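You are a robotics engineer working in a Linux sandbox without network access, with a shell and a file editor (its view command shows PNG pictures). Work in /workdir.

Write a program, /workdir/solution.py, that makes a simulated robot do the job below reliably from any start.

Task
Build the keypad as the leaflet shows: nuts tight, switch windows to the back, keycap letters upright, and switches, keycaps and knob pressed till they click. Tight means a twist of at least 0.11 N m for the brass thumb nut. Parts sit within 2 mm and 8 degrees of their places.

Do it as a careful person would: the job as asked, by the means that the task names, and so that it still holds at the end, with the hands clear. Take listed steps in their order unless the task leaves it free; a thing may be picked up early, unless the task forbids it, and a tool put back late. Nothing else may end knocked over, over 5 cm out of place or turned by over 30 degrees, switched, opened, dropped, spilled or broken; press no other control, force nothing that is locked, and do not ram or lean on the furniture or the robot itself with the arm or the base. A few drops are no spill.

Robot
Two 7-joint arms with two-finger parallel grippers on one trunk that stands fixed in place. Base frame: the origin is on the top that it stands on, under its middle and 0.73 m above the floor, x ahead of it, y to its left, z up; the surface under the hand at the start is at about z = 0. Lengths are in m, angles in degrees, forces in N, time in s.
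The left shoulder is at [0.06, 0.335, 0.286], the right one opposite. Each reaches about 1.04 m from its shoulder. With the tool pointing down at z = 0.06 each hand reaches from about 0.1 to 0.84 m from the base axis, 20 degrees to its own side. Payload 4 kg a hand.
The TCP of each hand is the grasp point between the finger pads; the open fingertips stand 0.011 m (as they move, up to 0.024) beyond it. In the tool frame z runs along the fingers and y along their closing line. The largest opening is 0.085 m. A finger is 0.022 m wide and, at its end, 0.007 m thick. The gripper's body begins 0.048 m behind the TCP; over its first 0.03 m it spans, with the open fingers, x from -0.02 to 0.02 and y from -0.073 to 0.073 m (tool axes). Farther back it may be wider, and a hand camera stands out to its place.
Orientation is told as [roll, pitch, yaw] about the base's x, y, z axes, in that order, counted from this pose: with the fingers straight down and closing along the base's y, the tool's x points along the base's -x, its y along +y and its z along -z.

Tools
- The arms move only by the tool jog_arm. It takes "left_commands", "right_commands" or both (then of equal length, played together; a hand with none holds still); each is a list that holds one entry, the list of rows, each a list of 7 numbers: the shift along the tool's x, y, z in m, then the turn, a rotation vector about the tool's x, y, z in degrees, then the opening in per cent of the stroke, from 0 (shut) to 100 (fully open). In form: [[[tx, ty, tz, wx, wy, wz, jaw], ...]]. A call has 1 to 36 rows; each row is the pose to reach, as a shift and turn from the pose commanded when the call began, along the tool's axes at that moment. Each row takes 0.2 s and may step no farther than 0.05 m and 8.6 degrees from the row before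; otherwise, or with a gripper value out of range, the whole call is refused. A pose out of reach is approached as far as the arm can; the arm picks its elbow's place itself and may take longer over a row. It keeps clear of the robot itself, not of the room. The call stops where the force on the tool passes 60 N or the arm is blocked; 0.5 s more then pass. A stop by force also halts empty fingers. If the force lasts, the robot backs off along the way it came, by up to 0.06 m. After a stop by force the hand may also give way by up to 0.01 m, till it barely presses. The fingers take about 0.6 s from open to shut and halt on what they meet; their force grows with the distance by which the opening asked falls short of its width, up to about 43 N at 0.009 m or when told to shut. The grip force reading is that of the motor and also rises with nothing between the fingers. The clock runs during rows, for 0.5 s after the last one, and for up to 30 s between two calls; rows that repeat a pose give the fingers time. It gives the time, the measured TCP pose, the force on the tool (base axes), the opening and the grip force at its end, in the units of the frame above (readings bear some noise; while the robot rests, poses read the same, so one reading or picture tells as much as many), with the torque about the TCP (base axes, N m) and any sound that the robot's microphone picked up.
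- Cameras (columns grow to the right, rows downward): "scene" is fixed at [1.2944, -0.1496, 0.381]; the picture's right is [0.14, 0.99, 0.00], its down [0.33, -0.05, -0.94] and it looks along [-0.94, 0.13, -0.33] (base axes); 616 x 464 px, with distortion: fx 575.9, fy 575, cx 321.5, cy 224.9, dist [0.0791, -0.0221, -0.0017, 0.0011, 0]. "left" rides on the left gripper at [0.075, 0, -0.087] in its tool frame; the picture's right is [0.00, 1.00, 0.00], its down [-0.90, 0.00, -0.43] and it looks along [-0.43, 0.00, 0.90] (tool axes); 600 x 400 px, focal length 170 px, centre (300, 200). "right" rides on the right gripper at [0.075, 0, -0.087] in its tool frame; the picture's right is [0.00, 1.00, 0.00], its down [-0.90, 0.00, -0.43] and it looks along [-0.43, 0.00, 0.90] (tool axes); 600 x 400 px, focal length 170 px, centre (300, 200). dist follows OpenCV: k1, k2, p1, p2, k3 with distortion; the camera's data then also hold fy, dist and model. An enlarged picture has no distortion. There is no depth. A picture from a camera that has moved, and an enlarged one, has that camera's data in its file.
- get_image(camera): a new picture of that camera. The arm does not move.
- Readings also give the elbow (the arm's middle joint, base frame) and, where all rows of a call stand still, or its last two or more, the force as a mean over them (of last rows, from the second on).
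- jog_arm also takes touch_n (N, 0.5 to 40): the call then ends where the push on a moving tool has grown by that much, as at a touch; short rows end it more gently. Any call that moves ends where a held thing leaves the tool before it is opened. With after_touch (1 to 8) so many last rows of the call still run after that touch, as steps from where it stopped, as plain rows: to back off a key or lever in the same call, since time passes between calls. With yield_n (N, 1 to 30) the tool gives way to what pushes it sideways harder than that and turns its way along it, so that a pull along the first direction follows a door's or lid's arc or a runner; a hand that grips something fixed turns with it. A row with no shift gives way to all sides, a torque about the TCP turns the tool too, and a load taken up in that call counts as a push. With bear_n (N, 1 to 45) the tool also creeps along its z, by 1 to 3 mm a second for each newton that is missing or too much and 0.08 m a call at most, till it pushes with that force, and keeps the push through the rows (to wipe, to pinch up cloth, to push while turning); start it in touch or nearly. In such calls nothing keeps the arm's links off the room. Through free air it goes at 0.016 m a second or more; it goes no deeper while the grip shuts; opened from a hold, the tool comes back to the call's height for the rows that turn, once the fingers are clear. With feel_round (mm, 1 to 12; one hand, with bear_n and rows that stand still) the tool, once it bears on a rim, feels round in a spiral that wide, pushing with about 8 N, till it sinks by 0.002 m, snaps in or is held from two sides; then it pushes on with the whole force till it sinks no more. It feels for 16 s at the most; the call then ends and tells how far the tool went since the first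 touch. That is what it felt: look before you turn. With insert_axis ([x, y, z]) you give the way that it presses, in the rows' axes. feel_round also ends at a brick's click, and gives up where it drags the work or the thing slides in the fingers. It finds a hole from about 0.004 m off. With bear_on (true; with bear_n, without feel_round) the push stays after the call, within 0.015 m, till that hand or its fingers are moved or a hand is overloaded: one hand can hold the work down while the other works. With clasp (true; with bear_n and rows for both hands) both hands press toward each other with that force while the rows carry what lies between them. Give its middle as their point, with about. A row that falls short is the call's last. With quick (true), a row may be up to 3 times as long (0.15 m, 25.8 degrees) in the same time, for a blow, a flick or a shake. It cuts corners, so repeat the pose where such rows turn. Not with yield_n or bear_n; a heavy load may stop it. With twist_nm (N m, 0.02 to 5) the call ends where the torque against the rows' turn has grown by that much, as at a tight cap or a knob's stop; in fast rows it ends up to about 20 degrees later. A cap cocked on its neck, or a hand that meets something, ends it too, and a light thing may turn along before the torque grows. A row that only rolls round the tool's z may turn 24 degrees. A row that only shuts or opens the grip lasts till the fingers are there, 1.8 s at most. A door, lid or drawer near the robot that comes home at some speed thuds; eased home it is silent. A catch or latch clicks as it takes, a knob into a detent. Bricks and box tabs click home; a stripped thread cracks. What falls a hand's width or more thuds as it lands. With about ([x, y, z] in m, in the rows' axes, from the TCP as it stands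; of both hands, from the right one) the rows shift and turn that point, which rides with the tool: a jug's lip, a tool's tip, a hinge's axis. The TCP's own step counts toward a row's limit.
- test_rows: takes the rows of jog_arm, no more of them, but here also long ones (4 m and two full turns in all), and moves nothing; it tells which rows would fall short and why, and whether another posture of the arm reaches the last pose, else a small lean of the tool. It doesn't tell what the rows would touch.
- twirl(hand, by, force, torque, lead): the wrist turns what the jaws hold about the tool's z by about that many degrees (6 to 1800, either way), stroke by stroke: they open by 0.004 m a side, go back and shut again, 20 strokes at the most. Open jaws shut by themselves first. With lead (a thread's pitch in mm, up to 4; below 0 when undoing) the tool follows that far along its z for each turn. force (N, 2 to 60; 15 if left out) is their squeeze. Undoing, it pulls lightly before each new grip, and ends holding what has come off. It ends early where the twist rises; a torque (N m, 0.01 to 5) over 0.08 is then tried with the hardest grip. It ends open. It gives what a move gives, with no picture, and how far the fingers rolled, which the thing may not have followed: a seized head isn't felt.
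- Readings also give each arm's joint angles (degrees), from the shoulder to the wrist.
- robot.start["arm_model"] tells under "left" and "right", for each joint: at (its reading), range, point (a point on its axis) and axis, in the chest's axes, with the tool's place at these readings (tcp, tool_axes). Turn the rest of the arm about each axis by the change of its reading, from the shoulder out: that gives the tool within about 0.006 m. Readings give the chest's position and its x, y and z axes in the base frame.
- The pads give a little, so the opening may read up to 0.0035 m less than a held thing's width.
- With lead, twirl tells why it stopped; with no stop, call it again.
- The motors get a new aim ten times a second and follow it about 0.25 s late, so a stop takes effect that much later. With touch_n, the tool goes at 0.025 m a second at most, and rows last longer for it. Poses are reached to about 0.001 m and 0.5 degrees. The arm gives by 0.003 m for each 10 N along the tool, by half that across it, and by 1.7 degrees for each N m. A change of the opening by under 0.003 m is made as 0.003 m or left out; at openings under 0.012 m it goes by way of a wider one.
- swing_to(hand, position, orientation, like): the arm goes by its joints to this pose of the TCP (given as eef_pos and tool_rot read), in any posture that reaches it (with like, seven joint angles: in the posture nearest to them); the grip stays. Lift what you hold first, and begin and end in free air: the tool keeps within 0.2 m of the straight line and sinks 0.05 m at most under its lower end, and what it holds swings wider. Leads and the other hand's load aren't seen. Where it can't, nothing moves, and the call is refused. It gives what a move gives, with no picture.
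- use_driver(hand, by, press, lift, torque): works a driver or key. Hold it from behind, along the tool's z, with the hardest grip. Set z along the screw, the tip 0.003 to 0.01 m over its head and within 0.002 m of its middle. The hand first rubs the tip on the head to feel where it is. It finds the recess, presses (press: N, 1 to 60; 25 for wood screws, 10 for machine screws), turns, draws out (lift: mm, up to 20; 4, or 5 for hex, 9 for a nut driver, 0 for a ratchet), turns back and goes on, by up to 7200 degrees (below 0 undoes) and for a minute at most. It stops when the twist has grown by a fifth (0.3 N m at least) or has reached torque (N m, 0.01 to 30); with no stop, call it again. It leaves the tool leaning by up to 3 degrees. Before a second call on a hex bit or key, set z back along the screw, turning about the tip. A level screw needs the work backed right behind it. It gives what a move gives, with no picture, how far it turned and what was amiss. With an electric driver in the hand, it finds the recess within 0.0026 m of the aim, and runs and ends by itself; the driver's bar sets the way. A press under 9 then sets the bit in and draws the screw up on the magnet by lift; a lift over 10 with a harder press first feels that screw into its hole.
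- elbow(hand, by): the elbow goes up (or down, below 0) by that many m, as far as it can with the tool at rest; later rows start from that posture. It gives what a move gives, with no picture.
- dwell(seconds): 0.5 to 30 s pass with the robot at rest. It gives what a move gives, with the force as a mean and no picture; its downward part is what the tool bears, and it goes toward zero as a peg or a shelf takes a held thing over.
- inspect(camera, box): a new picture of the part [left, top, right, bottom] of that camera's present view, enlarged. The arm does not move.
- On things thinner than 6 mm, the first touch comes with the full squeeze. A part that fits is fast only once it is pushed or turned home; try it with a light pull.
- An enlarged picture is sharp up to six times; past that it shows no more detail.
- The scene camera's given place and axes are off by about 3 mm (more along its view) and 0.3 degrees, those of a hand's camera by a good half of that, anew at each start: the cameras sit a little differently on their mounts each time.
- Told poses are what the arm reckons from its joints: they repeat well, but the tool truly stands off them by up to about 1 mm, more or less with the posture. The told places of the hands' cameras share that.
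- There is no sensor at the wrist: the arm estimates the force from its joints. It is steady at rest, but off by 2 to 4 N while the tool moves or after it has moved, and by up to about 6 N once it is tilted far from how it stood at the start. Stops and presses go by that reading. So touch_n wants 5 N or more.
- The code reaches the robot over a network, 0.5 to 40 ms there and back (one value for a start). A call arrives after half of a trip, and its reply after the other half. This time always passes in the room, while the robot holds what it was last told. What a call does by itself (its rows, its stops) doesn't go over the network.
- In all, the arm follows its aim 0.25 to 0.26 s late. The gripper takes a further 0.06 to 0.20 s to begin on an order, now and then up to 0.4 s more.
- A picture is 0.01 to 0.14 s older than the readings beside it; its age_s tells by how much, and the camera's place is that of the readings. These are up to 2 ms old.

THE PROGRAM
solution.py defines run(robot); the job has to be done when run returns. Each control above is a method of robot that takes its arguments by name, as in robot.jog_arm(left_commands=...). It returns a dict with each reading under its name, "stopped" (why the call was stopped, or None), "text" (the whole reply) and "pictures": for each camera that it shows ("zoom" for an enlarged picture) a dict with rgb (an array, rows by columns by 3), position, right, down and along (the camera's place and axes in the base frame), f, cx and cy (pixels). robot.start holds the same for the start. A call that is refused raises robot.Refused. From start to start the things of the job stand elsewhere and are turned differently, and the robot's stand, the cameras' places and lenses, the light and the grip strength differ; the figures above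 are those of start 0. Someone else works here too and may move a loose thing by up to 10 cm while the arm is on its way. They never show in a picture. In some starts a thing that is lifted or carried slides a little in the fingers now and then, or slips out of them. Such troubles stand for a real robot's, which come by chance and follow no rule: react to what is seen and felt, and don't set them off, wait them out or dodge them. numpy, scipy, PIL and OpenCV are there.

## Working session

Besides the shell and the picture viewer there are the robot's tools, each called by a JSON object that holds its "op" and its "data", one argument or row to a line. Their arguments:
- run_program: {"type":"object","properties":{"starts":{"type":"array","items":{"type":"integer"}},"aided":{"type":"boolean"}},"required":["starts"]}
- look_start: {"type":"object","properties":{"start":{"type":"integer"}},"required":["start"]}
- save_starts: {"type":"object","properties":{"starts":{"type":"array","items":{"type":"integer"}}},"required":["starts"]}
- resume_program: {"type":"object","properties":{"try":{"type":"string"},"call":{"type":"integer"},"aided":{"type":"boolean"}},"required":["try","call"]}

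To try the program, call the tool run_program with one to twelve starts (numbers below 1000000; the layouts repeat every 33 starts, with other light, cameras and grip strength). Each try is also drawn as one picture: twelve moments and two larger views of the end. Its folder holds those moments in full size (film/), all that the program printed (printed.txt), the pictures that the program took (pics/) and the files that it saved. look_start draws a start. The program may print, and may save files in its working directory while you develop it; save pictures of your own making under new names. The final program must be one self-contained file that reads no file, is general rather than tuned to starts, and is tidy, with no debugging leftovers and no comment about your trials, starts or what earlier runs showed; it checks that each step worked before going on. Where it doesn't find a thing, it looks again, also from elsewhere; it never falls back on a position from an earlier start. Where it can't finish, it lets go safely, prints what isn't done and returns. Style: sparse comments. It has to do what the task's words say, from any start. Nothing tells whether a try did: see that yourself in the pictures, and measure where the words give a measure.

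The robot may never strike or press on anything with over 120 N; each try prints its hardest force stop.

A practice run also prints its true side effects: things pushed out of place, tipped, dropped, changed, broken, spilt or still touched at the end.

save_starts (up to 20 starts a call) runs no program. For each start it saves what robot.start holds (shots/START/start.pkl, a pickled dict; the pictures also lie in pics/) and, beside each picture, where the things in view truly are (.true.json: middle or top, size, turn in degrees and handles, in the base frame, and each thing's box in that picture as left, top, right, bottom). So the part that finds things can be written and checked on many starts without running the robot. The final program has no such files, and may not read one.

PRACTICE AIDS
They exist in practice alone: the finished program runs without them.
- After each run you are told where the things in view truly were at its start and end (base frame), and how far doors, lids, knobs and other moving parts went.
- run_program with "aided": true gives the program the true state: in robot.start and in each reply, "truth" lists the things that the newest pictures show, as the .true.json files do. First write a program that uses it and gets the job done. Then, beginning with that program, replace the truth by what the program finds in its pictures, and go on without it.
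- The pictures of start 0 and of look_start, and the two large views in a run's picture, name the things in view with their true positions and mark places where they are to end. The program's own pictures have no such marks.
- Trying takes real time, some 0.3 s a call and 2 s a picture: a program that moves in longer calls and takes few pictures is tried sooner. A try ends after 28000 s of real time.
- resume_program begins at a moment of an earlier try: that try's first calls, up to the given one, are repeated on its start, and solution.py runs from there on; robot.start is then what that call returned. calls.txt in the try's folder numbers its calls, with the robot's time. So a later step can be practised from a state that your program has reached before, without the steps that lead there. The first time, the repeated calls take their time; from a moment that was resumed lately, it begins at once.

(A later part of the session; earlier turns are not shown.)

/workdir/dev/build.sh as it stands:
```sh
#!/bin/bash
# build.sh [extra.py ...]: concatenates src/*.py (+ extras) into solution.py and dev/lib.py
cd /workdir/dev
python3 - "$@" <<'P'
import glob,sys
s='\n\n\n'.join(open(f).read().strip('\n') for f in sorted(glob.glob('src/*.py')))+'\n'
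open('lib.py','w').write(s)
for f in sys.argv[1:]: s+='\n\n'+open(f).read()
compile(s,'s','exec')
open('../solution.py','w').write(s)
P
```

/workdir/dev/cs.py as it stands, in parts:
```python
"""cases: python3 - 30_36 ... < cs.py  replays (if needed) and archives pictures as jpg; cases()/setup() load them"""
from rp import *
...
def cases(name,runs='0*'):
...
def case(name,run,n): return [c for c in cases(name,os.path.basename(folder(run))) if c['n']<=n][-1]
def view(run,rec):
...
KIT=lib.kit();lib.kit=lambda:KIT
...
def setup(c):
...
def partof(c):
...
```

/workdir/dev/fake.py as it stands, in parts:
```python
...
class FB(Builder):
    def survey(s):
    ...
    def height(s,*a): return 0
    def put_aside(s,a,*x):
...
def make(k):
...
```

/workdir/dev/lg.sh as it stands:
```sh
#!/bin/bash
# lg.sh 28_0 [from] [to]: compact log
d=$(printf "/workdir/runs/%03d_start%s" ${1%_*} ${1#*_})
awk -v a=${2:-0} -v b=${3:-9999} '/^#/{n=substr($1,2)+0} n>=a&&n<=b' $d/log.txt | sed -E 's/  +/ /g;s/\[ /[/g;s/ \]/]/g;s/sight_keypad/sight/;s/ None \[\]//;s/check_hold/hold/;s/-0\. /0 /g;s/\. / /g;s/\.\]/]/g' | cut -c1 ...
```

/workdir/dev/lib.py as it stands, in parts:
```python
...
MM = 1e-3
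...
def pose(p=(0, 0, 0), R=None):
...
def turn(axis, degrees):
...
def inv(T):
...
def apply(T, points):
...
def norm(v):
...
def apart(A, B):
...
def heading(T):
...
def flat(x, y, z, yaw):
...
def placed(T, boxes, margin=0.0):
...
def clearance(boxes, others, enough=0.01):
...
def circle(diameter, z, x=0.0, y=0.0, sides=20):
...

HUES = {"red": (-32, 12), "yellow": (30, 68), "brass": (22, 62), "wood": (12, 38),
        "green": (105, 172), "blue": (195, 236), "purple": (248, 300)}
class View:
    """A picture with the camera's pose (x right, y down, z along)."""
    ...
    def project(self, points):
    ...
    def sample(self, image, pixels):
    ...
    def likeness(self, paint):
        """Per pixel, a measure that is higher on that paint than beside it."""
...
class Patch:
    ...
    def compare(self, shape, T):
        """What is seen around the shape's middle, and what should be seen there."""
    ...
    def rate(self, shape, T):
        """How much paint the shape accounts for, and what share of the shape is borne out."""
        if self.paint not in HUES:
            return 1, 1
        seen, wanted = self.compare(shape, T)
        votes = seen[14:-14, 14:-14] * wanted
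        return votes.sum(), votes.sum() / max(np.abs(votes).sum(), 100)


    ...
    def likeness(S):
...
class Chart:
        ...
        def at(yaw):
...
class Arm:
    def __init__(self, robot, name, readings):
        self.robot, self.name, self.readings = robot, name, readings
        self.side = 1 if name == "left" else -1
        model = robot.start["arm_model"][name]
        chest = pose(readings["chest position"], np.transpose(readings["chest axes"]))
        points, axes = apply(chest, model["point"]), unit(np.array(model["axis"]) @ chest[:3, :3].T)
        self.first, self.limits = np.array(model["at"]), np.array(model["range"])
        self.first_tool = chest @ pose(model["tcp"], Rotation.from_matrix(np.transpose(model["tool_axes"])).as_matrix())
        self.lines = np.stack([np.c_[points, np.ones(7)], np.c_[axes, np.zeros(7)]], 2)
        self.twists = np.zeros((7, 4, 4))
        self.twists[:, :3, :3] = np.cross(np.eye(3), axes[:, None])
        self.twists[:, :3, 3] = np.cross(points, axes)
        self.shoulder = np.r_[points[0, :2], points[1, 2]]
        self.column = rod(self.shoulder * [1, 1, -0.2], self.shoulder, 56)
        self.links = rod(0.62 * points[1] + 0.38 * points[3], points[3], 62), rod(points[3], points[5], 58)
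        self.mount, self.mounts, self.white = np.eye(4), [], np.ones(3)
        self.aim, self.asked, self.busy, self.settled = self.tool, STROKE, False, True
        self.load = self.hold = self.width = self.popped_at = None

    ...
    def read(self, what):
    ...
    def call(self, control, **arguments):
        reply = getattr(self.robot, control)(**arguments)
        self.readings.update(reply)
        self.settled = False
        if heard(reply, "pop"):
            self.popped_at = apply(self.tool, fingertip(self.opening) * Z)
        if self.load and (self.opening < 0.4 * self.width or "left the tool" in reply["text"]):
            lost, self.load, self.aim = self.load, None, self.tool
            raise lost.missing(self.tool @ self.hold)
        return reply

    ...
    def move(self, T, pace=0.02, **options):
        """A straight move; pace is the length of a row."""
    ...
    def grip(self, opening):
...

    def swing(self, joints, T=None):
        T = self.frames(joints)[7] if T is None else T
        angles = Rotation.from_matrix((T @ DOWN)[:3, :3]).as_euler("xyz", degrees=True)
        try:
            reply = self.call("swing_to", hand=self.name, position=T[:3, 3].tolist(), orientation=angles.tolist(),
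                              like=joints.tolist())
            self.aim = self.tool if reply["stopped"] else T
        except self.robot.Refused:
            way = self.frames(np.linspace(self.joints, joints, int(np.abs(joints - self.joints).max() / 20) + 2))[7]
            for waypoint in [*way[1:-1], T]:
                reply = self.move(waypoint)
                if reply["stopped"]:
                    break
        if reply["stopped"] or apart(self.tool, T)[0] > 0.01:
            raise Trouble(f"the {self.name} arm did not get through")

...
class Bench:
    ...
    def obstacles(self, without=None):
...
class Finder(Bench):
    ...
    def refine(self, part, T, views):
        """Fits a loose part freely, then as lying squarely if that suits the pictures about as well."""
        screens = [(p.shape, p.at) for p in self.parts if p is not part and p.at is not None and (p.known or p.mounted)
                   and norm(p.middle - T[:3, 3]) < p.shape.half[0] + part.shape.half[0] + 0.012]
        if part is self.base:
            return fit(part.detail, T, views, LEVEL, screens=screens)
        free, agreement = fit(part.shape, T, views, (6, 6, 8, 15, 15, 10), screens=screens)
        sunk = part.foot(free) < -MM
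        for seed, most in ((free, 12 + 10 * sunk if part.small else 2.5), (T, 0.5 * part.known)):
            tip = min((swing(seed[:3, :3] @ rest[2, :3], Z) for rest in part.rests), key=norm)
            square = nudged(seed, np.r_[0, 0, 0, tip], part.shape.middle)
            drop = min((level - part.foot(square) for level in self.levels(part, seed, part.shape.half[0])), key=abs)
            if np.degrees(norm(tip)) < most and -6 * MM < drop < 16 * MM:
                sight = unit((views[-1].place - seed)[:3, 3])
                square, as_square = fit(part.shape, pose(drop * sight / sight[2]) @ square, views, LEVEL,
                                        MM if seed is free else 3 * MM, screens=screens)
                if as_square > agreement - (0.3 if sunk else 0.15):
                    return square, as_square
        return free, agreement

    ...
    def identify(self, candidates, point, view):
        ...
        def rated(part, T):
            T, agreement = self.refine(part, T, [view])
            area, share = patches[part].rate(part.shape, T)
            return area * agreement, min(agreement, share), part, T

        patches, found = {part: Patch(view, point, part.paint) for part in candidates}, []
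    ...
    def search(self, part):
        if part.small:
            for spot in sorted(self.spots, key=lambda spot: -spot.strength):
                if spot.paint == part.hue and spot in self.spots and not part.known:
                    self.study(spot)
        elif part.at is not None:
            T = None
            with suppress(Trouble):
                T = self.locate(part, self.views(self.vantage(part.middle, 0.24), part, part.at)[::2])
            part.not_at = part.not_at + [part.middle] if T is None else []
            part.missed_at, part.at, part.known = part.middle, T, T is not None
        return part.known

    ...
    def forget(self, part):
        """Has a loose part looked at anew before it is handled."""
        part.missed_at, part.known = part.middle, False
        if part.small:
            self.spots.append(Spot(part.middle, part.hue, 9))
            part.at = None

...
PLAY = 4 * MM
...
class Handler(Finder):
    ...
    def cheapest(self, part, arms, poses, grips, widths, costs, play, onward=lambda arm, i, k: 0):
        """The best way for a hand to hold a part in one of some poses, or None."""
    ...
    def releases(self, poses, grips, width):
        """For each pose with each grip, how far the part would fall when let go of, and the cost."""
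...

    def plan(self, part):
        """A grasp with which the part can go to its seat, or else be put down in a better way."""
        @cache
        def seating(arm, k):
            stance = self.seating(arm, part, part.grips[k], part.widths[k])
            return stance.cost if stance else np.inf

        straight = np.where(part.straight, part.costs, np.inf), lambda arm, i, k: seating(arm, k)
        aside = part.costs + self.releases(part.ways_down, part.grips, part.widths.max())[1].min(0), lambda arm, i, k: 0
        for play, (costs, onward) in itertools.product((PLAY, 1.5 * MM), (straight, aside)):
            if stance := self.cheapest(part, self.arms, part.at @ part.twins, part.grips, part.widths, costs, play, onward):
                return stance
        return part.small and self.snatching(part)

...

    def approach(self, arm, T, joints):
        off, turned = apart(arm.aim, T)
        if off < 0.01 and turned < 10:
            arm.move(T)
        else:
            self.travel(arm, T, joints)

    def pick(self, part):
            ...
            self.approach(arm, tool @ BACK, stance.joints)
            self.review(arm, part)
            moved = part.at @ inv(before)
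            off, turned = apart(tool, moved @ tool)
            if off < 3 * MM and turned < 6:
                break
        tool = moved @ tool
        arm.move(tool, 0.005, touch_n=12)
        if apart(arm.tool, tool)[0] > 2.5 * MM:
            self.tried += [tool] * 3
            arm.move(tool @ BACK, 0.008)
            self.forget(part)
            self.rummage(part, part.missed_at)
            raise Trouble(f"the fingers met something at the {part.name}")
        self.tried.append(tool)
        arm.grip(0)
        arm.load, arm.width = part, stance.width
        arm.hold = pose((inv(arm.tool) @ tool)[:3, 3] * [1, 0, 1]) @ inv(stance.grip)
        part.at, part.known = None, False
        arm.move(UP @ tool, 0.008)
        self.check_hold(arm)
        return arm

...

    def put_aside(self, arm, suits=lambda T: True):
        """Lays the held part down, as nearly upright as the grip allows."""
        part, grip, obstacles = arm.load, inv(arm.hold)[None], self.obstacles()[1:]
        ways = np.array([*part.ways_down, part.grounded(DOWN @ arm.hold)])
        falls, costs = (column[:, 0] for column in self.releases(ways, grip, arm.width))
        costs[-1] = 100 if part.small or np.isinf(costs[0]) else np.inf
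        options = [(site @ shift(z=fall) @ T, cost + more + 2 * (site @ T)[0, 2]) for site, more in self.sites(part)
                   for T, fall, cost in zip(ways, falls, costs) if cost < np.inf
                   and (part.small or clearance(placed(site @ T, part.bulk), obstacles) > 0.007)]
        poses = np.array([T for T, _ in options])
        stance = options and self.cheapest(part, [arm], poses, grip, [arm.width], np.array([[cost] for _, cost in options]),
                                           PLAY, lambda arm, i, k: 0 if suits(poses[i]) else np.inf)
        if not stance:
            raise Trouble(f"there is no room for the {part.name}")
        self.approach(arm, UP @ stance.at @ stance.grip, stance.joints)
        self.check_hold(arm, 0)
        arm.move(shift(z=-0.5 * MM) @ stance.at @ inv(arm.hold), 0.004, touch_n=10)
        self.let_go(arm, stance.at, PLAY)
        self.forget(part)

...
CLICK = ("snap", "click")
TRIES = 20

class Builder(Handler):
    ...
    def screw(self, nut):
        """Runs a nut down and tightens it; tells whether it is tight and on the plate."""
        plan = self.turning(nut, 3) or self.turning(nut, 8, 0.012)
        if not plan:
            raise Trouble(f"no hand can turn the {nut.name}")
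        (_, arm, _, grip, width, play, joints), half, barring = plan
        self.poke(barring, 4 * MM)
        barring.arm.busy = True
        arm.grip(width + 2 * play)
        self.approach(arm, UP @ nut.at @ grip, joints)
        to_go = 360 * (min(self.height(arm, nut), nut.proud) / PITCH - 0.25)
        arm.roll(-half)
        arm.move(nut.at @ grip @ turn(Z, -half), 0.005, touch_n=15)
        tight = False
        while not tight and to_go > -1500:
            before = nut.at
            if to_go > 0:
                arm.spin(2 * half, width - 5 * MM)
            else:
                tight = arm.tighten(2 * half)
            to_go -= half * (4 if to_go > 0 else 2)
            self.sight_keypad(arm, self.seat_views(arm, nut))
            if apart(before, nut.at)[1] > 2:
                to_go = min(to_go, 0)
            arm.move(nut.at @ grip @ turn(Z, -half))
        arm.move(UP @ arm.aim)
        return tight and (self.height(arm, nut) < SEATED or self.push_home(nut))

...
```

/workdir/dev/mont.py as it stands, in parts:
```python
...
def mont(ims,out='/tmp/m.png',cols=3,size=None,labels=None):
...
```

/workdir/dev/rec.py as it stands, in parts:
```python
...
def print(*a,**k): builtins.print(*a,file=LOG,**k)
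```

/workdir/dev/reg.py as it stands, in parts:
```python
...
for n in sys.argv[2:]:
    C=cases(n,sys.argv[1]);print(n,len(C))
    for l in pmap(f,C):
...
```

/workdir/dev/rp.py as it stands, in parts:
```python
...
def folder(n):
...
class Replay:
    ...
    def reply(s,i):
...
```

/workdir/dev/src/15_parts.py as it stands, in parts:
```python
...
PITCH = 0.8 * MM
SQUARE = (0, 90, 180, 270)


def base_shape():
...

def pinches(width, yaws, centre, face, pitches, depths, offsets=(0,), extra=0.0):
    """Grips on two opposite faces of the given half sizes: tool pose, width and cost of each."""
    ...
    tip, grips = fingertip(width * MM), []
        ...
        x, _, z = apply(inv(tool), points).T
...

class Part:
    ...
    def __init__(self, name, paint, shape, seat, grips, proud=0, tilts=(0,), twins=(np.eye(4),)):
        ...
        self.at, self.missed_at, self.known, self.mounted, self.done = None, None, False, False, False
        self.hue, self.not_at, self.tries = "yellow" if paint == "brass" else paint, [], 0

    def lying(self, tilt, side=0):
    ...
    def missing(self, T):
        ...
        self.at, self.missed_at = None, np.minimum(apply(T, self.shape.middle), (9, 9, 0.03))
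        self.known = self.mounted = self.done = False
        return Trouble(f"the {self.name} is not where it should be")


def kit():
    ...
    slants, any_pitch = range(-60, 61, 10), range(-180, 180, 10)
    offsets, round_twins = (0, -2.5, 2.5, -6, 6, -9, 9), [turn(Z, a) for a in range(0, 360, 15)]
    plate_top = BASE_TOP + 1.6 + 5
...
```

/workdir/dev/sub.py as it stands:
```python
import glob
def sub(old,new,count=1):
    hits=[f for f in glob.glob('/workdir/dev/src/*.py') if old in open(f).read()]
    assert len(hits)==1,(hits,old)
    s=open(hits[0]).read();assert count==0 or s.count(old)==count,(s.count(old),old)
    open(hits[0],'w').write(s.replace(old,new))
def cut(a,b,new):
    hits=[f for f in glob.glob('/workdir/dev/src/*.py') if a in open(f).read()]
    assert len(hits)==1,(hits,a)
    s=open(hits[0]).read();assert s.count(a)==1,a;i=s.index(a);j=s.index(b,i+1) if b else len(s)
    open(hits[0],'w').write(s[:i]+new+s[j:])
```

```bash
cd /workdir/dev; python3 - <<'E'
from sub import *
sub('"yellow": (30, 68), "brass": (22, 62)','"yellow": (33, 68), "brass": (31, 62)')
s=open('reg.py').read()
s=s.replace("C=cases(n,sys.argv[1]);print","C=[c for c in cases(n,sys.argv[1]) if os.path.exists(folder(c['run'])+'/jpg') and (not os.environ.get('K') or n=='identify' and any(os.environ['K'] in KIT[v].name for _,v in c['args'][1][0][1]) or partof(c) and os.environ['K'] in partof(c).name)];print")
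open('reg.py','w').write(s)
E
bash build.sh; time K=nut OMP_NUM_THREADS=1 python3 - '03[12]*' identify review check_hold height < reg.py 2>&1 | cut -c1-140;  W=125 bash lg.sh 32_119 485 700 | grep -v 'jog err\|sight' | cut -c1-100 | grep -v 'plan\|TROUBLE'
```

```text
identify 113
   31_95#552 identify None right nut right nut [7.4 0. ]
   32_106#298 identify None right nut right nut [12.  0.]
   32_119#209 identify None left nut left nut [12.  0.]
   32_119#240 identify None old left nut new None
   32_119#251 identify None old left nut new None
   32_119#259 identify None old left nut new None
   32_119#262 identify None old left nut new None
   32_119#315 identify None left nut left nut [11.5  0. ]
   32_119#505 identify None old right nut new None
   32_119#516 identify None old right nut new None
   32_119#519 identify None old right nut new None
   32_119#538 identify None old right nut new None
   32_119#549 identify None old right nut new None
   32_119#570 identify None old right nut new None
   32_119#573 identify None old right nut new None
   32_119#588 identify None old right nut new None
   32_119#598 identify None old right nut new None
   32_119#616 identify None old right nut new None
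   32_119#624 identify None old right nut new None
   32_119#688 identify None right nut right nut [11.9  0. ]
review 82
   31_49#243 review left nut [0.  9.7]
   31_72#264 review right nut [ 0.  10.6]
   31_95#516 review right nut [1.6 0.4]
   32_101#274 review left nut [ 0.  10.8]
   32_110#266 review right nut old ok new the right nut is not where it should be
   32_111#236 review left nut [3.3 3. ]
   32_118#178 review left nut [0.1 3.6]
   32_119#264 review left nut old ok new the left nut is not where it should be
   32_119#268 review left nut old ok new the left nut is not where it should be
check_hold 115
   31_33#161 check_hold left nut [0.8 0.2]
   31_33#168 check_hold left nut [0.6 0.1]
   31_33#253 check_hold right nut [0.6 0.1]
   31_34#166 check_hold left nut [0.6 0.1]
   31_34#260 check_hold right nut [0.6 0. ]
   31_49#231 check_hold left nut [0.9 0.1]
   31_49#339 check_hold right nut [0.5 0. ]
   31_61#158 check_hold left nut [0.5 0.1]
   31_65#294 check_hold right nut [0.7 0.1]
   31_71#352 check_hold left nut [0.7 0.1]
   31_71#430 check_hold right nut [0.5 0. ]
   31_72#184 check_hold left nut [0.6 0.1]
   31_72#276 check_hold right nut [0.5 0. ]
   31_90#244 check_hold left nut [0.6 0.1]
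   31_90#251 check_hold left nut [0.9 0.1]
   31_90#362 check_hold right nut [0.6 0. ]
   31_95#361 check_hold left nut [0.8 0.1]
   31_95#368 check_hold left nut [0.5 0.2]
   31_95#455 check_hold right nut [0.7 0. ]
   31_95#462 check_hold right nut [1.  0.1]
   31_95#477 check_hold right nut [2.4 3.7]
   31_95#481 check_hold right nut [1.1 0. ]
   31_95#521 check_hold right nut [ 5.2 22.4]
   31_95#541 check_hold right nut [9.9 8.4]
   31_95#565 check_hold right nut [0.5 0.1]
   31_95#580 check_hold right nut [0.5 0.1]
   32_101#279 check_hold left nut [1.3 0. ]
   32_106#158 check_hold left nut [0.5 0. ]
   32_106#165 check_hold left nut [0.6 0.1]
   32_106#288 check_hold right nut [10.1  3.5]
   32_106#325 check_hold right nut [ 6.1 13.6]
   32_106#334 check_hold right nut [0.6 0.1]
   32_106#356 check_hold right nut [0.5 0. ]
   32_106#373 check_hold right nut [0.6 0.5]
   32_106#418 check_hold right nut [0.5 0. ]
   32_110#189 check_hold left nut [0.5 0.1]
   32_110#271 check_hold right nut [0.5 0.1]
   32_110#278 check_hold right nut [0.7 0.1]
   32_111#267 check_hold left nut [0.5 0. ]
   32_111#282 check_hold left nut [0.5 0.2]
   32_113#335 check_hold left nut [0.5 0.1]
   32_113#342 check_hold left nut [0.6 0.1]
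   32_113#425 check_hold right nut [0.6 0.1]
   32_114#154 check_hold left nut [0.5 0. ]
   32_117#153 check_hold left nut [0.5 0.1]
   32_117#267 check_hold right nut [0.6 0. ]
   32_118#183 check_hold left nut [0.7 0. ]
   32_118#278 check_hold right nut [0.5 0.1]
   32_119#185 check_hold left nut [0.5 0. ]
   32_119#216 check_hold left nut [0.9 0. ]
   32_119#220 check_hold left nut [0.8 2.3]
   32_119#289 check_hold left nut [0.5 0.1]
   32_119#322 check_hold left nut [0.5 0.2]
   32_119#344 check_hold left nut [0.5 0.1]
   32_119#366 check_hold left nut [0.5 0.1]
   32_119#382 check_hold left nut [0.5 0. ]
   32_119#708 check_hold right nut [0.5 0. ]
height 110
#485 t758/1216 put_aside 
#490 t764/1224 identify right nut [336.1 -135.5 0] y5 t0 
#494 t767/1227 review right nut [335 -135.5 2.6] y6 t2 ag0.95 
#498 t770/1229 review right nut [335.4 -135.3 2.4] y6 t2 ag0.96 
#501 LOST in jog_arm w0.0 z74 True
#505 t783/1242 identify right nut [701.5 -64.3 10.6] y-92 t102 
#509 t790/1248 review right nut None ag0.67 !! the right nut is not where it should be 
#512 t793/1254 identify nothing yellow [0.71 -0.03 0.01] 
#516 t804/1263 identify right nut [704.4 16.6 12.8] y-92 t101 
#519 t813/1275 identify right nut [698.7 3.8 41.9] y90 t116 
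#524 t823/1282 review right nut None ag0.14 !! the right nut is not where it should be 
#528 t832/1290 identify nothing yellow [0.8 -0.07 0.01] 
#531 t837/1294 identify yellow keycap [593.8 -76.3 0] y-0 t0 
#538 t849/1305 identify right nut [714.9 35.8 36.1] y-91 t110 
#542 t856/1310 review right nut None ag0.14 !! the right nut is not where it should be 
#546 t865/1318 identify nothing yellow [0.71 -0.03 0.01] 
#549 t870/1323 identify right nut [712.5 -68.8 35.1] y-91 t110 
#554 t880/1330 review right nut None ag0.11 !! the right nut is not where it should be 
#557 t884/1335 identify nothing yellow [0.81 0.03 0.01] 
#560 t889/1338 identify yellow keycap [596 -76.9 0] y-0 t0 
#563 t891/1340 identify yellow switch [527 -119.9 0] y100 t0 
#570 t901/1350 identify right nut [713.9 -79.9 10.9] y-91 t75 
#573 t910/1361 identify right nut [711.4 -81.1 18.1] y90 t100 
#578 t924/1370 review right nut None ag0.47 !! the right nut is not where it should be 
#582 t934/1378 identify nothing yellow [0.71 -0.02 0.01] 
#585 t940/1384 identify nothing yellow [0.81 -0.07 0.01] 
#588 t945/1390 identify right nut [703 41.1 24] y89 t90 
#592 t955/1396 review right nut None ag0.08 !! the right nut is not where it should be 
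#598 t967/1405 identify right nut [707.4 21.3 32.5] y89 t109 
#604 t981/1413 review right nut None ag0.41 !! the right nut is not where it should be 
#609 t993/1421 identify nothing yellow [0.71 -0.02 0.01] 
#612 t998/1427 identify nothing yellow [0.81 0.02 0.01] 
#616 t1011/1437 identify right nut [705.2 -67.7 31.1] y89 t111 
#621 t1025/1444 review right nut None ag0.10 !! the right nut is not where it should be 
#624 t1030/1450 identify right nut [797.3 -79.9 21.8] y86 t72 
#630 t1046/1459 review right nut None ag0.13 !! the right nut is not where it should be 
#634 t1052/1463 identify yellow keycap [596.3 -76.2 0] y0 t0 
#641 t1063/1472 identify nothing yellow [0.71 -0.02 0.01] 
#685 t1107/1502 survey 20 spots 
#688 t1113/1509 identify right nut [327.7 -117.4 8.3] y-138 t91 
#692 t1120/1513 review right nut [327.5 -118 8.4] y-137 t93 ag0.72 
#695 LOST in jog_arm w0.0 z63 True
real	1m5.830s
user	2m7.594s
sys	0m1.325s
```

```bash
cd /workdir/dev; W=115 bash lg.sh 32_106 245 425 | grep -v 'jog err\|sight' ; python3 rp.py 32_106 326 338 | cut -c1-150; echo;  W=115 bash lg.sh 32_117 238 270 | grep -v 'jog err\|sight'
```

```text
#247 t308/680 identify right nut [464.8 1.4 0] y-4 t0 
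#247 t308/681 plan right nut r c0.6 lean0 pitch0 tip[0 0 1.5] 
#251 t312/684 review right nut [464.9 1.6 0] y-4 t0 ag0.94 
#254 LOST in jog_arm w0.0 z71 True
#254 TROUBLE right nut : the right nut is not where it should be
#257 t322/695 identify yellow switch [817.1 131.3 -0] y92 t0 
#264 t331/706 identify right nut [489.1 26.2 12] y-4 t180 
#264 t331/706 plan right nut r c24.2 lean60 pitch120 tip[4.3 0 2.6] 
#270 t345/716 review right nut [489.2 26.6 12] y-3 t180 ag0.82 
#275 t351/723 hold w16.1 ag0.75 d[0 -0.2 0.5] r[0 1.2 0] 
#290 t367/744 hold w16.1 ag0.66 d[-0.2 0.1 -0.2] r[0 -1.9 0] 
#293 t373/749 put_aside 
#298 t386/761 identify right nut [374.1 16.2 7.4] y-100 t90 
#298 t386/762 plan right nut l c6.4 lean10 pitch80 tip[-3.4 0 8.9] 
#302 t396/769 review right nut [374.5 16.5 8.9] y-100 t93 ag0.70 
#307 t403/778 hold w16.1 ag0.79 d[-0.4 -0.1 0.7] r[0 -0.2 -0.1] 
#310 t414/795 hold w16.1 ag0.80 d[0.2 -0.1 0.7] r[0 0.3 -0.1] 
#313 t420/800 put_aside 
#316 t423/803 identify right nut [382.6 16.9 12] y-10 t180 
#316 t423/803 plan right nut r c24.8 lean60 pitch120 tip[4.3 0 2.6] 
#322 t437/814 review right nut [382.8 17 12] y-10 t180 ag0.79 
#327 t443/821 hold w15.2 ag0.41 d[0 0 0] r[0 0.7 -0] 
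#333 t456/839 put_aside !! the left arm can't make way 
#333 TROUBLE right nut : the left arm can't make way
#336 t461/846 hold w15.2 ag0.55 d[0.3 -0.3 0.1] r[0 0 -0] 
#339 t468/852 put_aside 
#342 t471/857 identify right nut [374.1 12.5 8.5] y-81 t90 
#342 t471/857 plan right nut r c5.2 lean30 pitch60 tip[-2.5 0 8.4] 
#346 t478/861 review right nut [371.9 11.8 6.6] y-78 t91 ag0.65 
#346 t478/861 plan right nut r c6.6 lean11 pitch80 tip[-3.4 0 8.9] 
#350 t482/864 review right nut [372.3 11.9 5.7] y-82 t89 ag0.68 
#355 t489/869 hold w16.1 ag0.77 d[0.2 0 -0.2] r[0 0.4 0] 
#358 t500/883 hold w16.1 ag0.70 d[0 -0.1 0.1] r[0 -2.9 -0] 
#361 t506/888 put_aside 
#365 t511/891 identify right nut [383.8 12.8 12] y8 t180 
#365 t511/892 plan right nut l c25.6 lean60 pitch120 tip[4.3 0 2.6] 
#370 t529/902 review right nut [383.2 13.2 12] y7 t180 ag0.81 
#375 t535/909 hold w15.6 ag0.89 d[-2 0 3] r[0 -3.7 0] 
#379 t544/920 hold w15.6 ag0.86 d[-0.1 0.1 -0.1] r[0 0.8 0] 
#382 t550/926 put_aside 
#385 t553/930 identify right nut [389.5 15.6 8] y-82 t90 
#385 t553/930 plan right nut l c5.9 lean30 pitch60 tip[-2.5 0 8.4] 
#389 t561/935 review right nut [388.9 15.6 8] y-82 t90 ag0.97 
#394 t567/941 hold w16.1 ag1.00 d[0.5 -0.4 0.5] r[-0.1 1.2 -0.1] 
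#398 t574/949 hold w16.1 ag0.99 d[-0.2 0.2 0] r[0 0.1 -0] 
#401 t580/953 put_aside 
#404 t586/957 identify right nut [382.2 16.4 0] y-9 t0 
#404 t586/957 plan right nut l c0.8 lean0 pitch0 tip[0 0 1.5] 
#408 t590/960 review right nut [382 16.4 0] y-9 t0 ag0.97 
#413 t596/966 hold w15.2 ag0.98 d[-0.3 -0.2 0.4] r[0 -1.3 -0] 
#420 t602/974 hold w15.2 ag0.95 d[-0.6 0.1 -0.2] r[0 -0.3 -0] 
326 jog_a r 443.1 [0.0, 0.0, 0.0, 0.0, 0.0] -> [367.7  24.4  66.7] F [-0.4, -2.1, 0.1] T -0.17 w15.2
327 366_zoom.png r | 328 swing r 447.9 [ 22.  20. -10. 100. -52. -17.  15.] -> [693.9 -30.4 420.1] F [0.6, -1.7, -1.0] T 0.05 w15.2

 329 swing_to REFUSED it found no way there; nothing moved {'hand': 'right', 'position': array([ 0.42, -0.5 ,  0.54]), 'orientation': array([ 18.59,  
330 jog_a r 450.0 [93.7, 50.3, -60.4, -9.3, 0.0] -> [ 686.9 -134.7  485.8] F [0.5, -5.1, -0.4] T 0.18 w15.2
331 jog_a r 451.9 [47.2, 88.9, -86.5, -9.7, 0.0] -> [ 642.3 -253.7  520.3] F [0.8, -0.5, 0.8] T -0.2 w15.2
332 jog_a r 454.2 [-9.5, 114.4, -103.9, -6.9, 0.0] -> [ 557.5 -383.3  533.2] F [0.2, -1.1, 1.4] T -0.01 w15.2
333 jog_a r 456.5 [-67.9, 121.2, -109.2, -1.9, 0.0] -> [ 424.9 -499.   536.9] F [-0.5, -2.4, 1.8] T -0.19 w15.2
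334 swing r 460.7 [ 37.  58.  -1.  66. -13.  84. -23.] -> [395.4  19.   70.6] F [2.0, -0.8, -2.3] T -0.09 w15.2
335 jog_a r 461.4 [0.0, 0.0, 0.0, 0.0, 0.0] -> [395.8  18.7  71. ] F [2.1, -0.8, -2.2] T -0.09 w15.2
336 376_zoom.png r | 337 jog_a r 464.6 [23.0, 0.6, 38.5, 0.0, 0.0] touch_n=10 -> [395.5  18.5  26.5] F [1.0, -0.1, -1.7] T 0.03 w15.2
338 jog_a r 465.8 [0.0, 0.0, 0.0, 0.0, 24.2] -> [395.5  18.5  26.5] F [1.0, -0.1, -1.5] T 0.03 w24.4

#239 t320/642 identify right nut [513.7 -11.7 3.1] y-6 t2 
#243 t327/648 identify green switch [548.6 -4.9 0] y-33 t0 
#243 t327/648 plan right nut l c0.5 lean2 pitch0 tip[0 0 1.5] 
#247 t331/651 review right nut None ag0.39 !! the right nut is not where it should be 
#247 TROUBLE right nut : the right nut is not where it should be
#250 t335/655 identify yellow keycap [913.8 -137.4 -0] y-56 t0 
#253 t339/659 identify yellow switch [938.6 -37.8 -0] y17 t0 
#260 t349/667 identify right nut [513.2 -12.2 0] y-12 t0 
#260 t349/668 plan right nut r c0.7 lean0 pitch0 tip[0 0 1.5] 
#264 t352/672 review right nut [513.9 -12.3 1.9] y-11 t2 ag0.92 
#269 t358/679 hold w16.0 ag0.89 d[-0.8 0 2.1] r[0.2 -0.4 -0] 
```

```bash
cd /workdir/dev; cat > /tmp/e.py <<'E'
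import sys; sys.path.insert(0,'/workdir/dev')
from sub import *
sub('"brass": (31, 62)','"brass": (22, 62)')
sub('TRIES = 20','TRIES = 30')
sub('''            part.not_at = part.not_at + [part.middle] if T is None else []
            part.missed_at, part.at, part.known = part.middle, T, T is not None
''','''            if T is None:
                part.not_at.append(part.middle)
                part.missed_at = part.middle
            else:
                part.not_at.clear()
            part.at, part.known = T, T is not None
''')
sub('''        seen, wanted = self.compare(shape, T)
        votes =''','''        core = self.view.project(apply(T, shape.middle) + self.grid[25:-25, 25:-25])
        if self.paint == "brass" and self.view.sample(self.view.likeness("yellow"), core).mean() < 0.25:
            return 0, 0  # mere wood
        seen, wanted = self.compare(shape, T)
        votes =''')
sub('''            return area * agreement, min(agreement, share), part, T
''','''            return area * agreement * (1 + 0.1 * T[:2, 2] @ part.laid_to), min(agreement, share), part, T
''')
sub('''        self.hue, self.not_at, self.tries = "yellow" if paint == "brass" else paint, [], 0
''','''        self.hue, self.not_at, self.laid_to, self.tries = "yellow" if paint == "brass" else paint, [], np.zeros(2), 0
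''')
sub('''        self.known = self.mounted = self.done = False
        return Trouble''','''        self.known = self.mounted = self.done = False
        self.laid_to = np.zeros(2)
        return Trouble''')
sub('''        part.missed_at, part.known = part.middle, False
        if part.small:''','''        part.missed_at, part.laid_to, part.known = part.middle, part.at[:2, 2], False
        if part.small:''')
sub('''                if as_square > agreement - (0.3 if sunk else 0.15):''','''                if as_square > agreement - (0.3 if sunk or part.small and seed is free and norm(tip) < 0.07 else 0.15):''')
sub('''        if apart(arm.tool, tool)[0] > 2.5 * MM:
            self.tried += [tool] * 3''','''        if MM < (inv(arm.tool) @ tool)[2, 3] < 2.5 * MM:
            arm.move(pose((tool - arm.tool)[:3, 3]) @ tool)
        if (inv(arm.tool) @ tool)[2, 3] > 1.5 * MM or apart(arm.tool, tool)[0] > 2.5 * MM:
            self.tried += [tool] * 3''')
sub('''        arm.grip(0)
        arm.load, arm.width = part, stance.width
''','''        arm.take(part, stance.width)
''')
sub('''    def swing(self, joints, T=None):''','''    def take(self, part, width):
        self.grip(width - 0.01 if width > 0.04 else 0)
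        self.load, self.width, self.empty = part, width, 0.6 * self.asked + 0.4 * width

    def swing(self, joints, T=None):''')
sub("self.opening < 0.4 * self.width or","self.opening < self.empty or")
sub("self.load = self.hold = self.width = self.popped_at = None","self.load = self.hold = self.width = self.empty = self.popped_at = None")
sub("min(self.height(arm, nut), nut.proud) / PITCH","min(self.height(arm, nut) - 0.5 * MM, nut.proud) / PITCH")
cut('''    def plan(self, part):''','''    def approach(self''','''    def grasps(self, part):
        """Two finders of grasps for a part at a pose: with one it goes straight to its seat, with the other aside."""
        @cache
        def seating(arm, k):
            stance = self.seating(arm, part, part.grips[k], part.widths[k])
            return stance.cost if stance else np.inf

        def straight(T, play):
            return self.cheapest(part, self.arms, T @ part.twins, part.grips, part.widths,
                                 np.where(part.straight, part.costs, np.inf), play, lambda arm, i, k: seating(arm, k))

        def aside(T, play):
            costs = part.costs + self.releases(part.ways_down, part.grips, part.widths.max())[1].min(0)
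            return self.cheapest(part, self.arms, T @ part.twins, part.grips, part.widths, costs, play)

        return straight, aside

    def plan(self, part):
        for play, grasp in itertools.product((PLAY, 1.5 * MM), self.grasps(part)):
            if stance := grasp(part.at, play):
                return stance
        return part.small and self.snatching(part)

    def snatching(self, part):
        """Any grasp that gets a small part out of a tight place, with the pads on its outermost corners."""
        options = []
        for yaw in range(0, 360, 10):
            corners = apply(turn(Z, -yaw) @ part.at, part.shape.corners) / MM
            y = corners[:, 1]
            outer = corners[(y > y.max() - 0.3) | (y < y.min() + 0.3)]
            middle, (length, width, height) = (outer.min(0) + outer.max(0)) / 2, np.ptp(outer, axis=0)
            grips = pinches(width, (0,), middle, (length / 2 + 2, height / 2), range(-60, 61, 15), (1.5, 3, 4.5, 6), OFFSETS)
            options += [(inv(part.at) @ turn(Z, yaw) @ grip, width * MM, 3 * cost + length) for grip, _, cost in grips]
        return self.cheapest(part, self.arms, part.at[None], *map(np.array, zip(*options)), 2 * MM)

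''')
sub('''    offsets, round_twins = (0, -2.5, 2.5, -6, 6, -9, 9), [turn(Z, a) for a in range(0, 360, 15)]''','''    round_twins = [turn(Z, a) for a in range(0, 360, 15)]''')
sub('''SQUARE = (0, 90, 180, 270)
''','''SQUARE = (0, 90, 180, 270)
OFFSETS = (0, -2.5, 2.5, -6, 6, -9, 9)
''')
s=open('/workdir/dev/src/15_parts.py').read();i=s.index('def kit');s=s[:i]+s[i:].replace(', offsets',', OFFSETS');open('/workdir/dev/src/15_parts.py','w').write(s)
sub('''    def put_aside(self, arm, suits=lambda T: True):
        """Lays the held part down, as nearly upright as the grip allows."""
''','''    def put_aside(self, arm, suits=None):
        """Lays the held part down, as nearly upright as the grip allows, and best where it can go on to its seat."""
        def onward(arm, i, k):
            if suits:
                return 0 if suits(poses[i]) else np.inf
            return 0 if poses[i, 2, 2] < 0.8 or straight(pose(poses[i, :3, 3] * (1, 1, 0)) @ turn(Z, heading(poses[i])), PLAY) else 2.5

''')
sub('''        poses = np.array([T for T, _ in options])
        stance = options and self.cheapest(part, [arm], poses, grip, [arm.width], np.array([[cost] for _, cost in options]),
                                           PLAY, lambda arm, i, k: 0 if suits(poses[i]) else np.inf)''','''        poses, costs = np.array([T for T, _ in options]), np.array([[cost] for _, cost in options])
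        straight = self.grasps(part)[0]
        stance = options and self.cheapest(part, [arm], poses, grip, [arm.width], costs, PLAY, onward)''')
E
python3 /tmp/e.py && bash build.sh; cat src/05_boxes.py; cat fake.py | cut -c1-220
```

```text
# ---------------------------------------------------------------- clearance

def bulk(x, y, z, radius=0.0):
    """A rounded box from its ranges in mm: a pose whose last row holds half sizes and radius."""
    ranges = np.array([r if np.ndim(r) else (-r, r) for r in (x, y, z)]) * MM
    box = pose(ranges.mean(1))
    box[3] = [*np.ptp(ranges, axis=1) / 2, radius * MM]
    return box


def rod(a, b, radius):
    box = pose((a + b) / 2, rot(swing(Z, unit(b - a))))
    box[3] = [0, 0, norm(b - a) / 2, radius * MM]
    return box


def placed(T, boxes, margin=0.0):
    boxes = np.reshape(boxes, (-1, 4, 4))
    moved = np.broadcast_to(boxes, T.shape[:-2] + boxes.shape).copy()
    moved[..., :3, :] = T[..., None, :3, :3] @ boxes[:, :3]
    moved[..., :3, 3] += T[..., None, :3, 3]
    moved[..., 3, 3] += margin
    return moved


def joined(*sets):
    return np.concatenate([np.reshape(boxes, (-1, 4, 4)) for boxes in sets])


def hull(box):
    ways = np.array(list(itertools.product((-1, 0, 1), repeat=3)))
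    return apply(box, (ways[ways.all(1), None] * box[3, :3] + unit(ways) * box[3, 3]).reshape(-1, 3))


def covered(points, boxes, margin=0.0):
    """Which points lie over or under one of the boxes."""
    return np.any([np.all(np.abs(apply(inv(box), points))[..., :2] < box[3, :2] + margin, -1) for box in boxes], 0)


def lowest(boxes):
    return (boxes[..., 2, 3] - np.sum(np.abs(boxes[..., 2, :3]) * boxes[..., 3, :3], -1) - boxes[..., 3, 3]).min(-1)


def gaps(boxes, others, enough):
    """For each of the other boxes, its least gap to the first ones, told up to enough."""
    boxes, others = joined(boxes), joined(others)
    local = np.einsum("jki,njk->nji", others[:, :3, :3], boxes[:, None, :3, 3] - others[:, :3, 3])
    outside = local - np.clip(local, -others[:, 3, :3], others[:, 3, :3])
    i, j = np.nonzero(norm(outside) - (norm(boxes[:, 3, :3]) + boxes[:, 3, 3])[:, None] - others[:, 3, 3] < enough)
    A, B = boxes[i], others[j]
    a, b = A[:, :3, :3].transpose(0, 2, 1), B[:, :3, :3].transpose(0, 2, 1)
    axes = np.concatenate([a, b, np.cross(a[:, :, None], b[:, None]).reshape(-1, 9, 3), outside[i, j, None] @ b], 1)
    axes = unit(axes + 1e-9)
    along = np.abs(axes @ (A - B)[:, :3, 3:]) - sum(np.abs(axes @ C[:, :3, :3]) @ C[:, 3, :3, None] for C in (A, B))
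    least = np.full(len(others), enough)
    np.minimum.at(least, j, along.max((1, 2)) - A[:, 3, 3] - B[:, 3, 3])
    return least


def clearance(boxes, others, enough=0.01):
    return gaps(boxes, others, enough).min()
"""kinematic fake: planner test on all layouts"""
from rp import *
import lib
from lib import *
from lay import things
from cu import tname
import time
class Fake:
    class Refused(Exception): pass
    def __init__(s,k): s.start=pickle.load(open(f'/workdir/shots/{k}/start.pkl','rb'))
def setq(a,q):
    assert np.isfinite(q).all() and a.leeway(q).min()>0,('unreachable',a.name,q)
    T=a.frames(q)[7];r=a.readings;r[a.name+'_joint angles']=q;r[a.name+'_eef_pos']=T[:3,3];r[a.name+'_tool_rot']=Rotation.from_matrix((T@DOWN)[:3,:3]).as_euler('xyz',degrees=True);a.aim=T
def jog(a,poses,op=None,**o):
    for T in poses: setq(a,a.follow(a.joints,T))
    a.readings[a.name+'_gripper_width']=a.width if a.load else a.asked;return dict(stopped=None,text='',heard='snap')
def sw(a,q,T=None): a.readings['clock']+=np.abs(q-a.joints).max()/18+1;setq(a,q)
Arm.jog=jog;Arm.swing=sw;Arm.look=lambda *a:None;Arm.tighten=lambda *a:True
class FB(Builder):
    def survey(s):
        for a in s.arms: setq(a,np.array([22.5,18,0,75,0,87,-22.]))
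    def find(s,p):
        if p.at is None: p.at=s.last;s.spots=[]
        s.vantage(p.middle,.19 if p.small else .24);p.known=True
    def let_go(s,a,T,pl): s.last=T;Builder.let_go(s,a,T,pl)
    def forget(s,p): p.known=False
    def study(s,sp): s.spots.remove(sp)
    def review(s,*a): pass
    def check_hold(s,a,*x): a.readings[a.name+'_gripper_width']=a.width
    def sight_keypad(s,*a): pass
    def height(s,*a): return 0
    def put_aside(s,a,*x):
        p=a.load;g=inv(a.hold);Builder.put_aside(s,a,*x);t=angle(s.last[:3,2],Z);s.msg.append('%s p%.0f>t%.0f'%(p.name[:9],angle(g[:3,2],-Z),t))
        if t<35: p.at=flat(*s.last[:2,3],0,heading(s.last))
def make(k):
    B=FB(Fake(k));B.msg=[];T=things(k);B.arms[0].readings['clock']=0
    for t in T:
        P=flat(*t['centre'][:2],0,t['yaw'])
        if t['name']=='keypad leaflet':
            wall=turn(Z,90*round(t['yaw']/90));wall=wall@shift(y=max(wall[:3,1]@P[:3,3]+WALL,B.arms[0].shoulder[1]+.09))
            B.fixtures.update(leaflet=placed(P,LEAFLET,3*MM),wall=placed(wall,bulk(3000,(0,500),(0,2000))))
        if t['name']=='black parts block': B.fixtures['block']=placed(P,BLOCK)
        if t['name']=='board rest': B.fixtures['rest']=placed(P,REST)
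    rng=np.random.default_rng(k)
    for p in B.parts:
        t=[t for t in T if t['name']==tname(p)]
        if t:
            t=t[0];T.remove(t);tilt=t['tilt']*p.small
            p.at=flat(*t['centre'][:2],max(t['foot_top_z'][0],0)+.016*(t['tilt']>1 and not p.small),t['yaw'])@p.lying(tilt,0)
    for p in B.parts:
        if p.at is None: p.at=flat(*list(B.sites(p))[4][0][:3,3],rng.uniform(0,360))
    return B
def one(k):
    B=make(k);lib.print=lambda m:'built' in str(m) or B.msg.append(str(m)[:50]);t0=time.time()
    try: B.survey();B.build();B.finish()
    except AssertionError as e:
        import traceback;B.msg.append(str(e)+str([f.name for f in traceback.extract_tb(e.__traceback__)][2:-2]))
    return '%d cpu%.0f sw%.0f %s %s'%(k,time.time()-t0,B.arms[0].readings['clock'],[p.name for p in B.parts if not p.done][:1],list(dict.fromkeys(B.msg)))
if __name__=='__main__':
    from multiprocessing import Pool
    for r in Pool(2).imap(one,[int(a) for a in sys.argv[1:]] or range(33)): print(r,flush=True)
```

```bash
cd /workdir/dev; cat > /tmp/a.py <<'E'
from fake import *
from multiprocessing import Pool
B=make(15);B.survey()
for p in B.parts[1:]: p.at=None
P={p.name:p for p in B.parts}
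def f(a):
    r,b=a;p=P['yellow keycap'];out=''
    for yaw in(0,30,60):
        p.at=flat(.06+r*np.cos(np.radians(b)),-.335+r*np.sin(np.radians(b)),0,b+yaw)
        if clearance(placed(p.at,p.bulk),B.obstacles(p)[1:])<0: out+='#';continue
        st,asd=B.grasps(p)
        out+='.' if asd(p.at,.0015) else 's' if B.snatching(p) else 'X'
    return out
bs=range(-90,181,22)
with Pool(2) as pl:
    print('    ',*['%3d'%b for b in bs])
    for r in(.07,.078,.086,.095,.11): print('%4d'%(r*1e3),*pl.map(f,[(r,b) for b in bs],1),flush=True)
E
time OMP_NUM_THREADS=1 python3 - < /tmp/a.py
```

```text
     -90 -68 -46 -24  -2  20  42  64  86 108 130 152 174
  70 .ss .ss XXX XXX XXX XXX X## X## X## X## X## XX# XXX
  78 ... ... ... .s. .ss .ss .ss XXX XXX XXX .XX .ss .ss
  86 ... ... ... ... ... ... ... .s. ss. X.X ..s ... ...
  95 ... ... ... ... ... ... ... ... ... s.. ... ... ...
 110 ... ... ... ... ... ... ... ... ... ... ... ... ...
real	0m35.813s
user	1m3.204s
sys	0m3.128s
```

```bash
cd /workdir/dev; cat > /tmp/a.py <<'E'
from cs import *
c=case('identify','32_114',510);B,a=setup(c);ims=[]
R=Replay('32_114')
for n,arm in((505,1),(510,0),(513,0),(517,0)):
    A=B.arms[R.log[n-1][1]['camera']=='right'];v=View(R.reply(n-1)['pictures']['zoom'],A.mount,A.white);im=np.uint8(np.clip(v.rgb[...,::-1]*1.3,0,255)).copy()
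    for r,col in((46,(0,255,255)),(56,(255,0,255))):
        for p in v.project(circle(2*r,0,*B.arms[1].shoulder[:2]*1e3,72)): cv2.circle(im,np.int32(np.clip(p,-9,9999)),2,col,-1)
    ims.append(im)
mont(ims,cols=2,size=800)
E
OMP_NUM_THREADS=1 python3 - < /tmp/a.py
```

```text
(no output)
```

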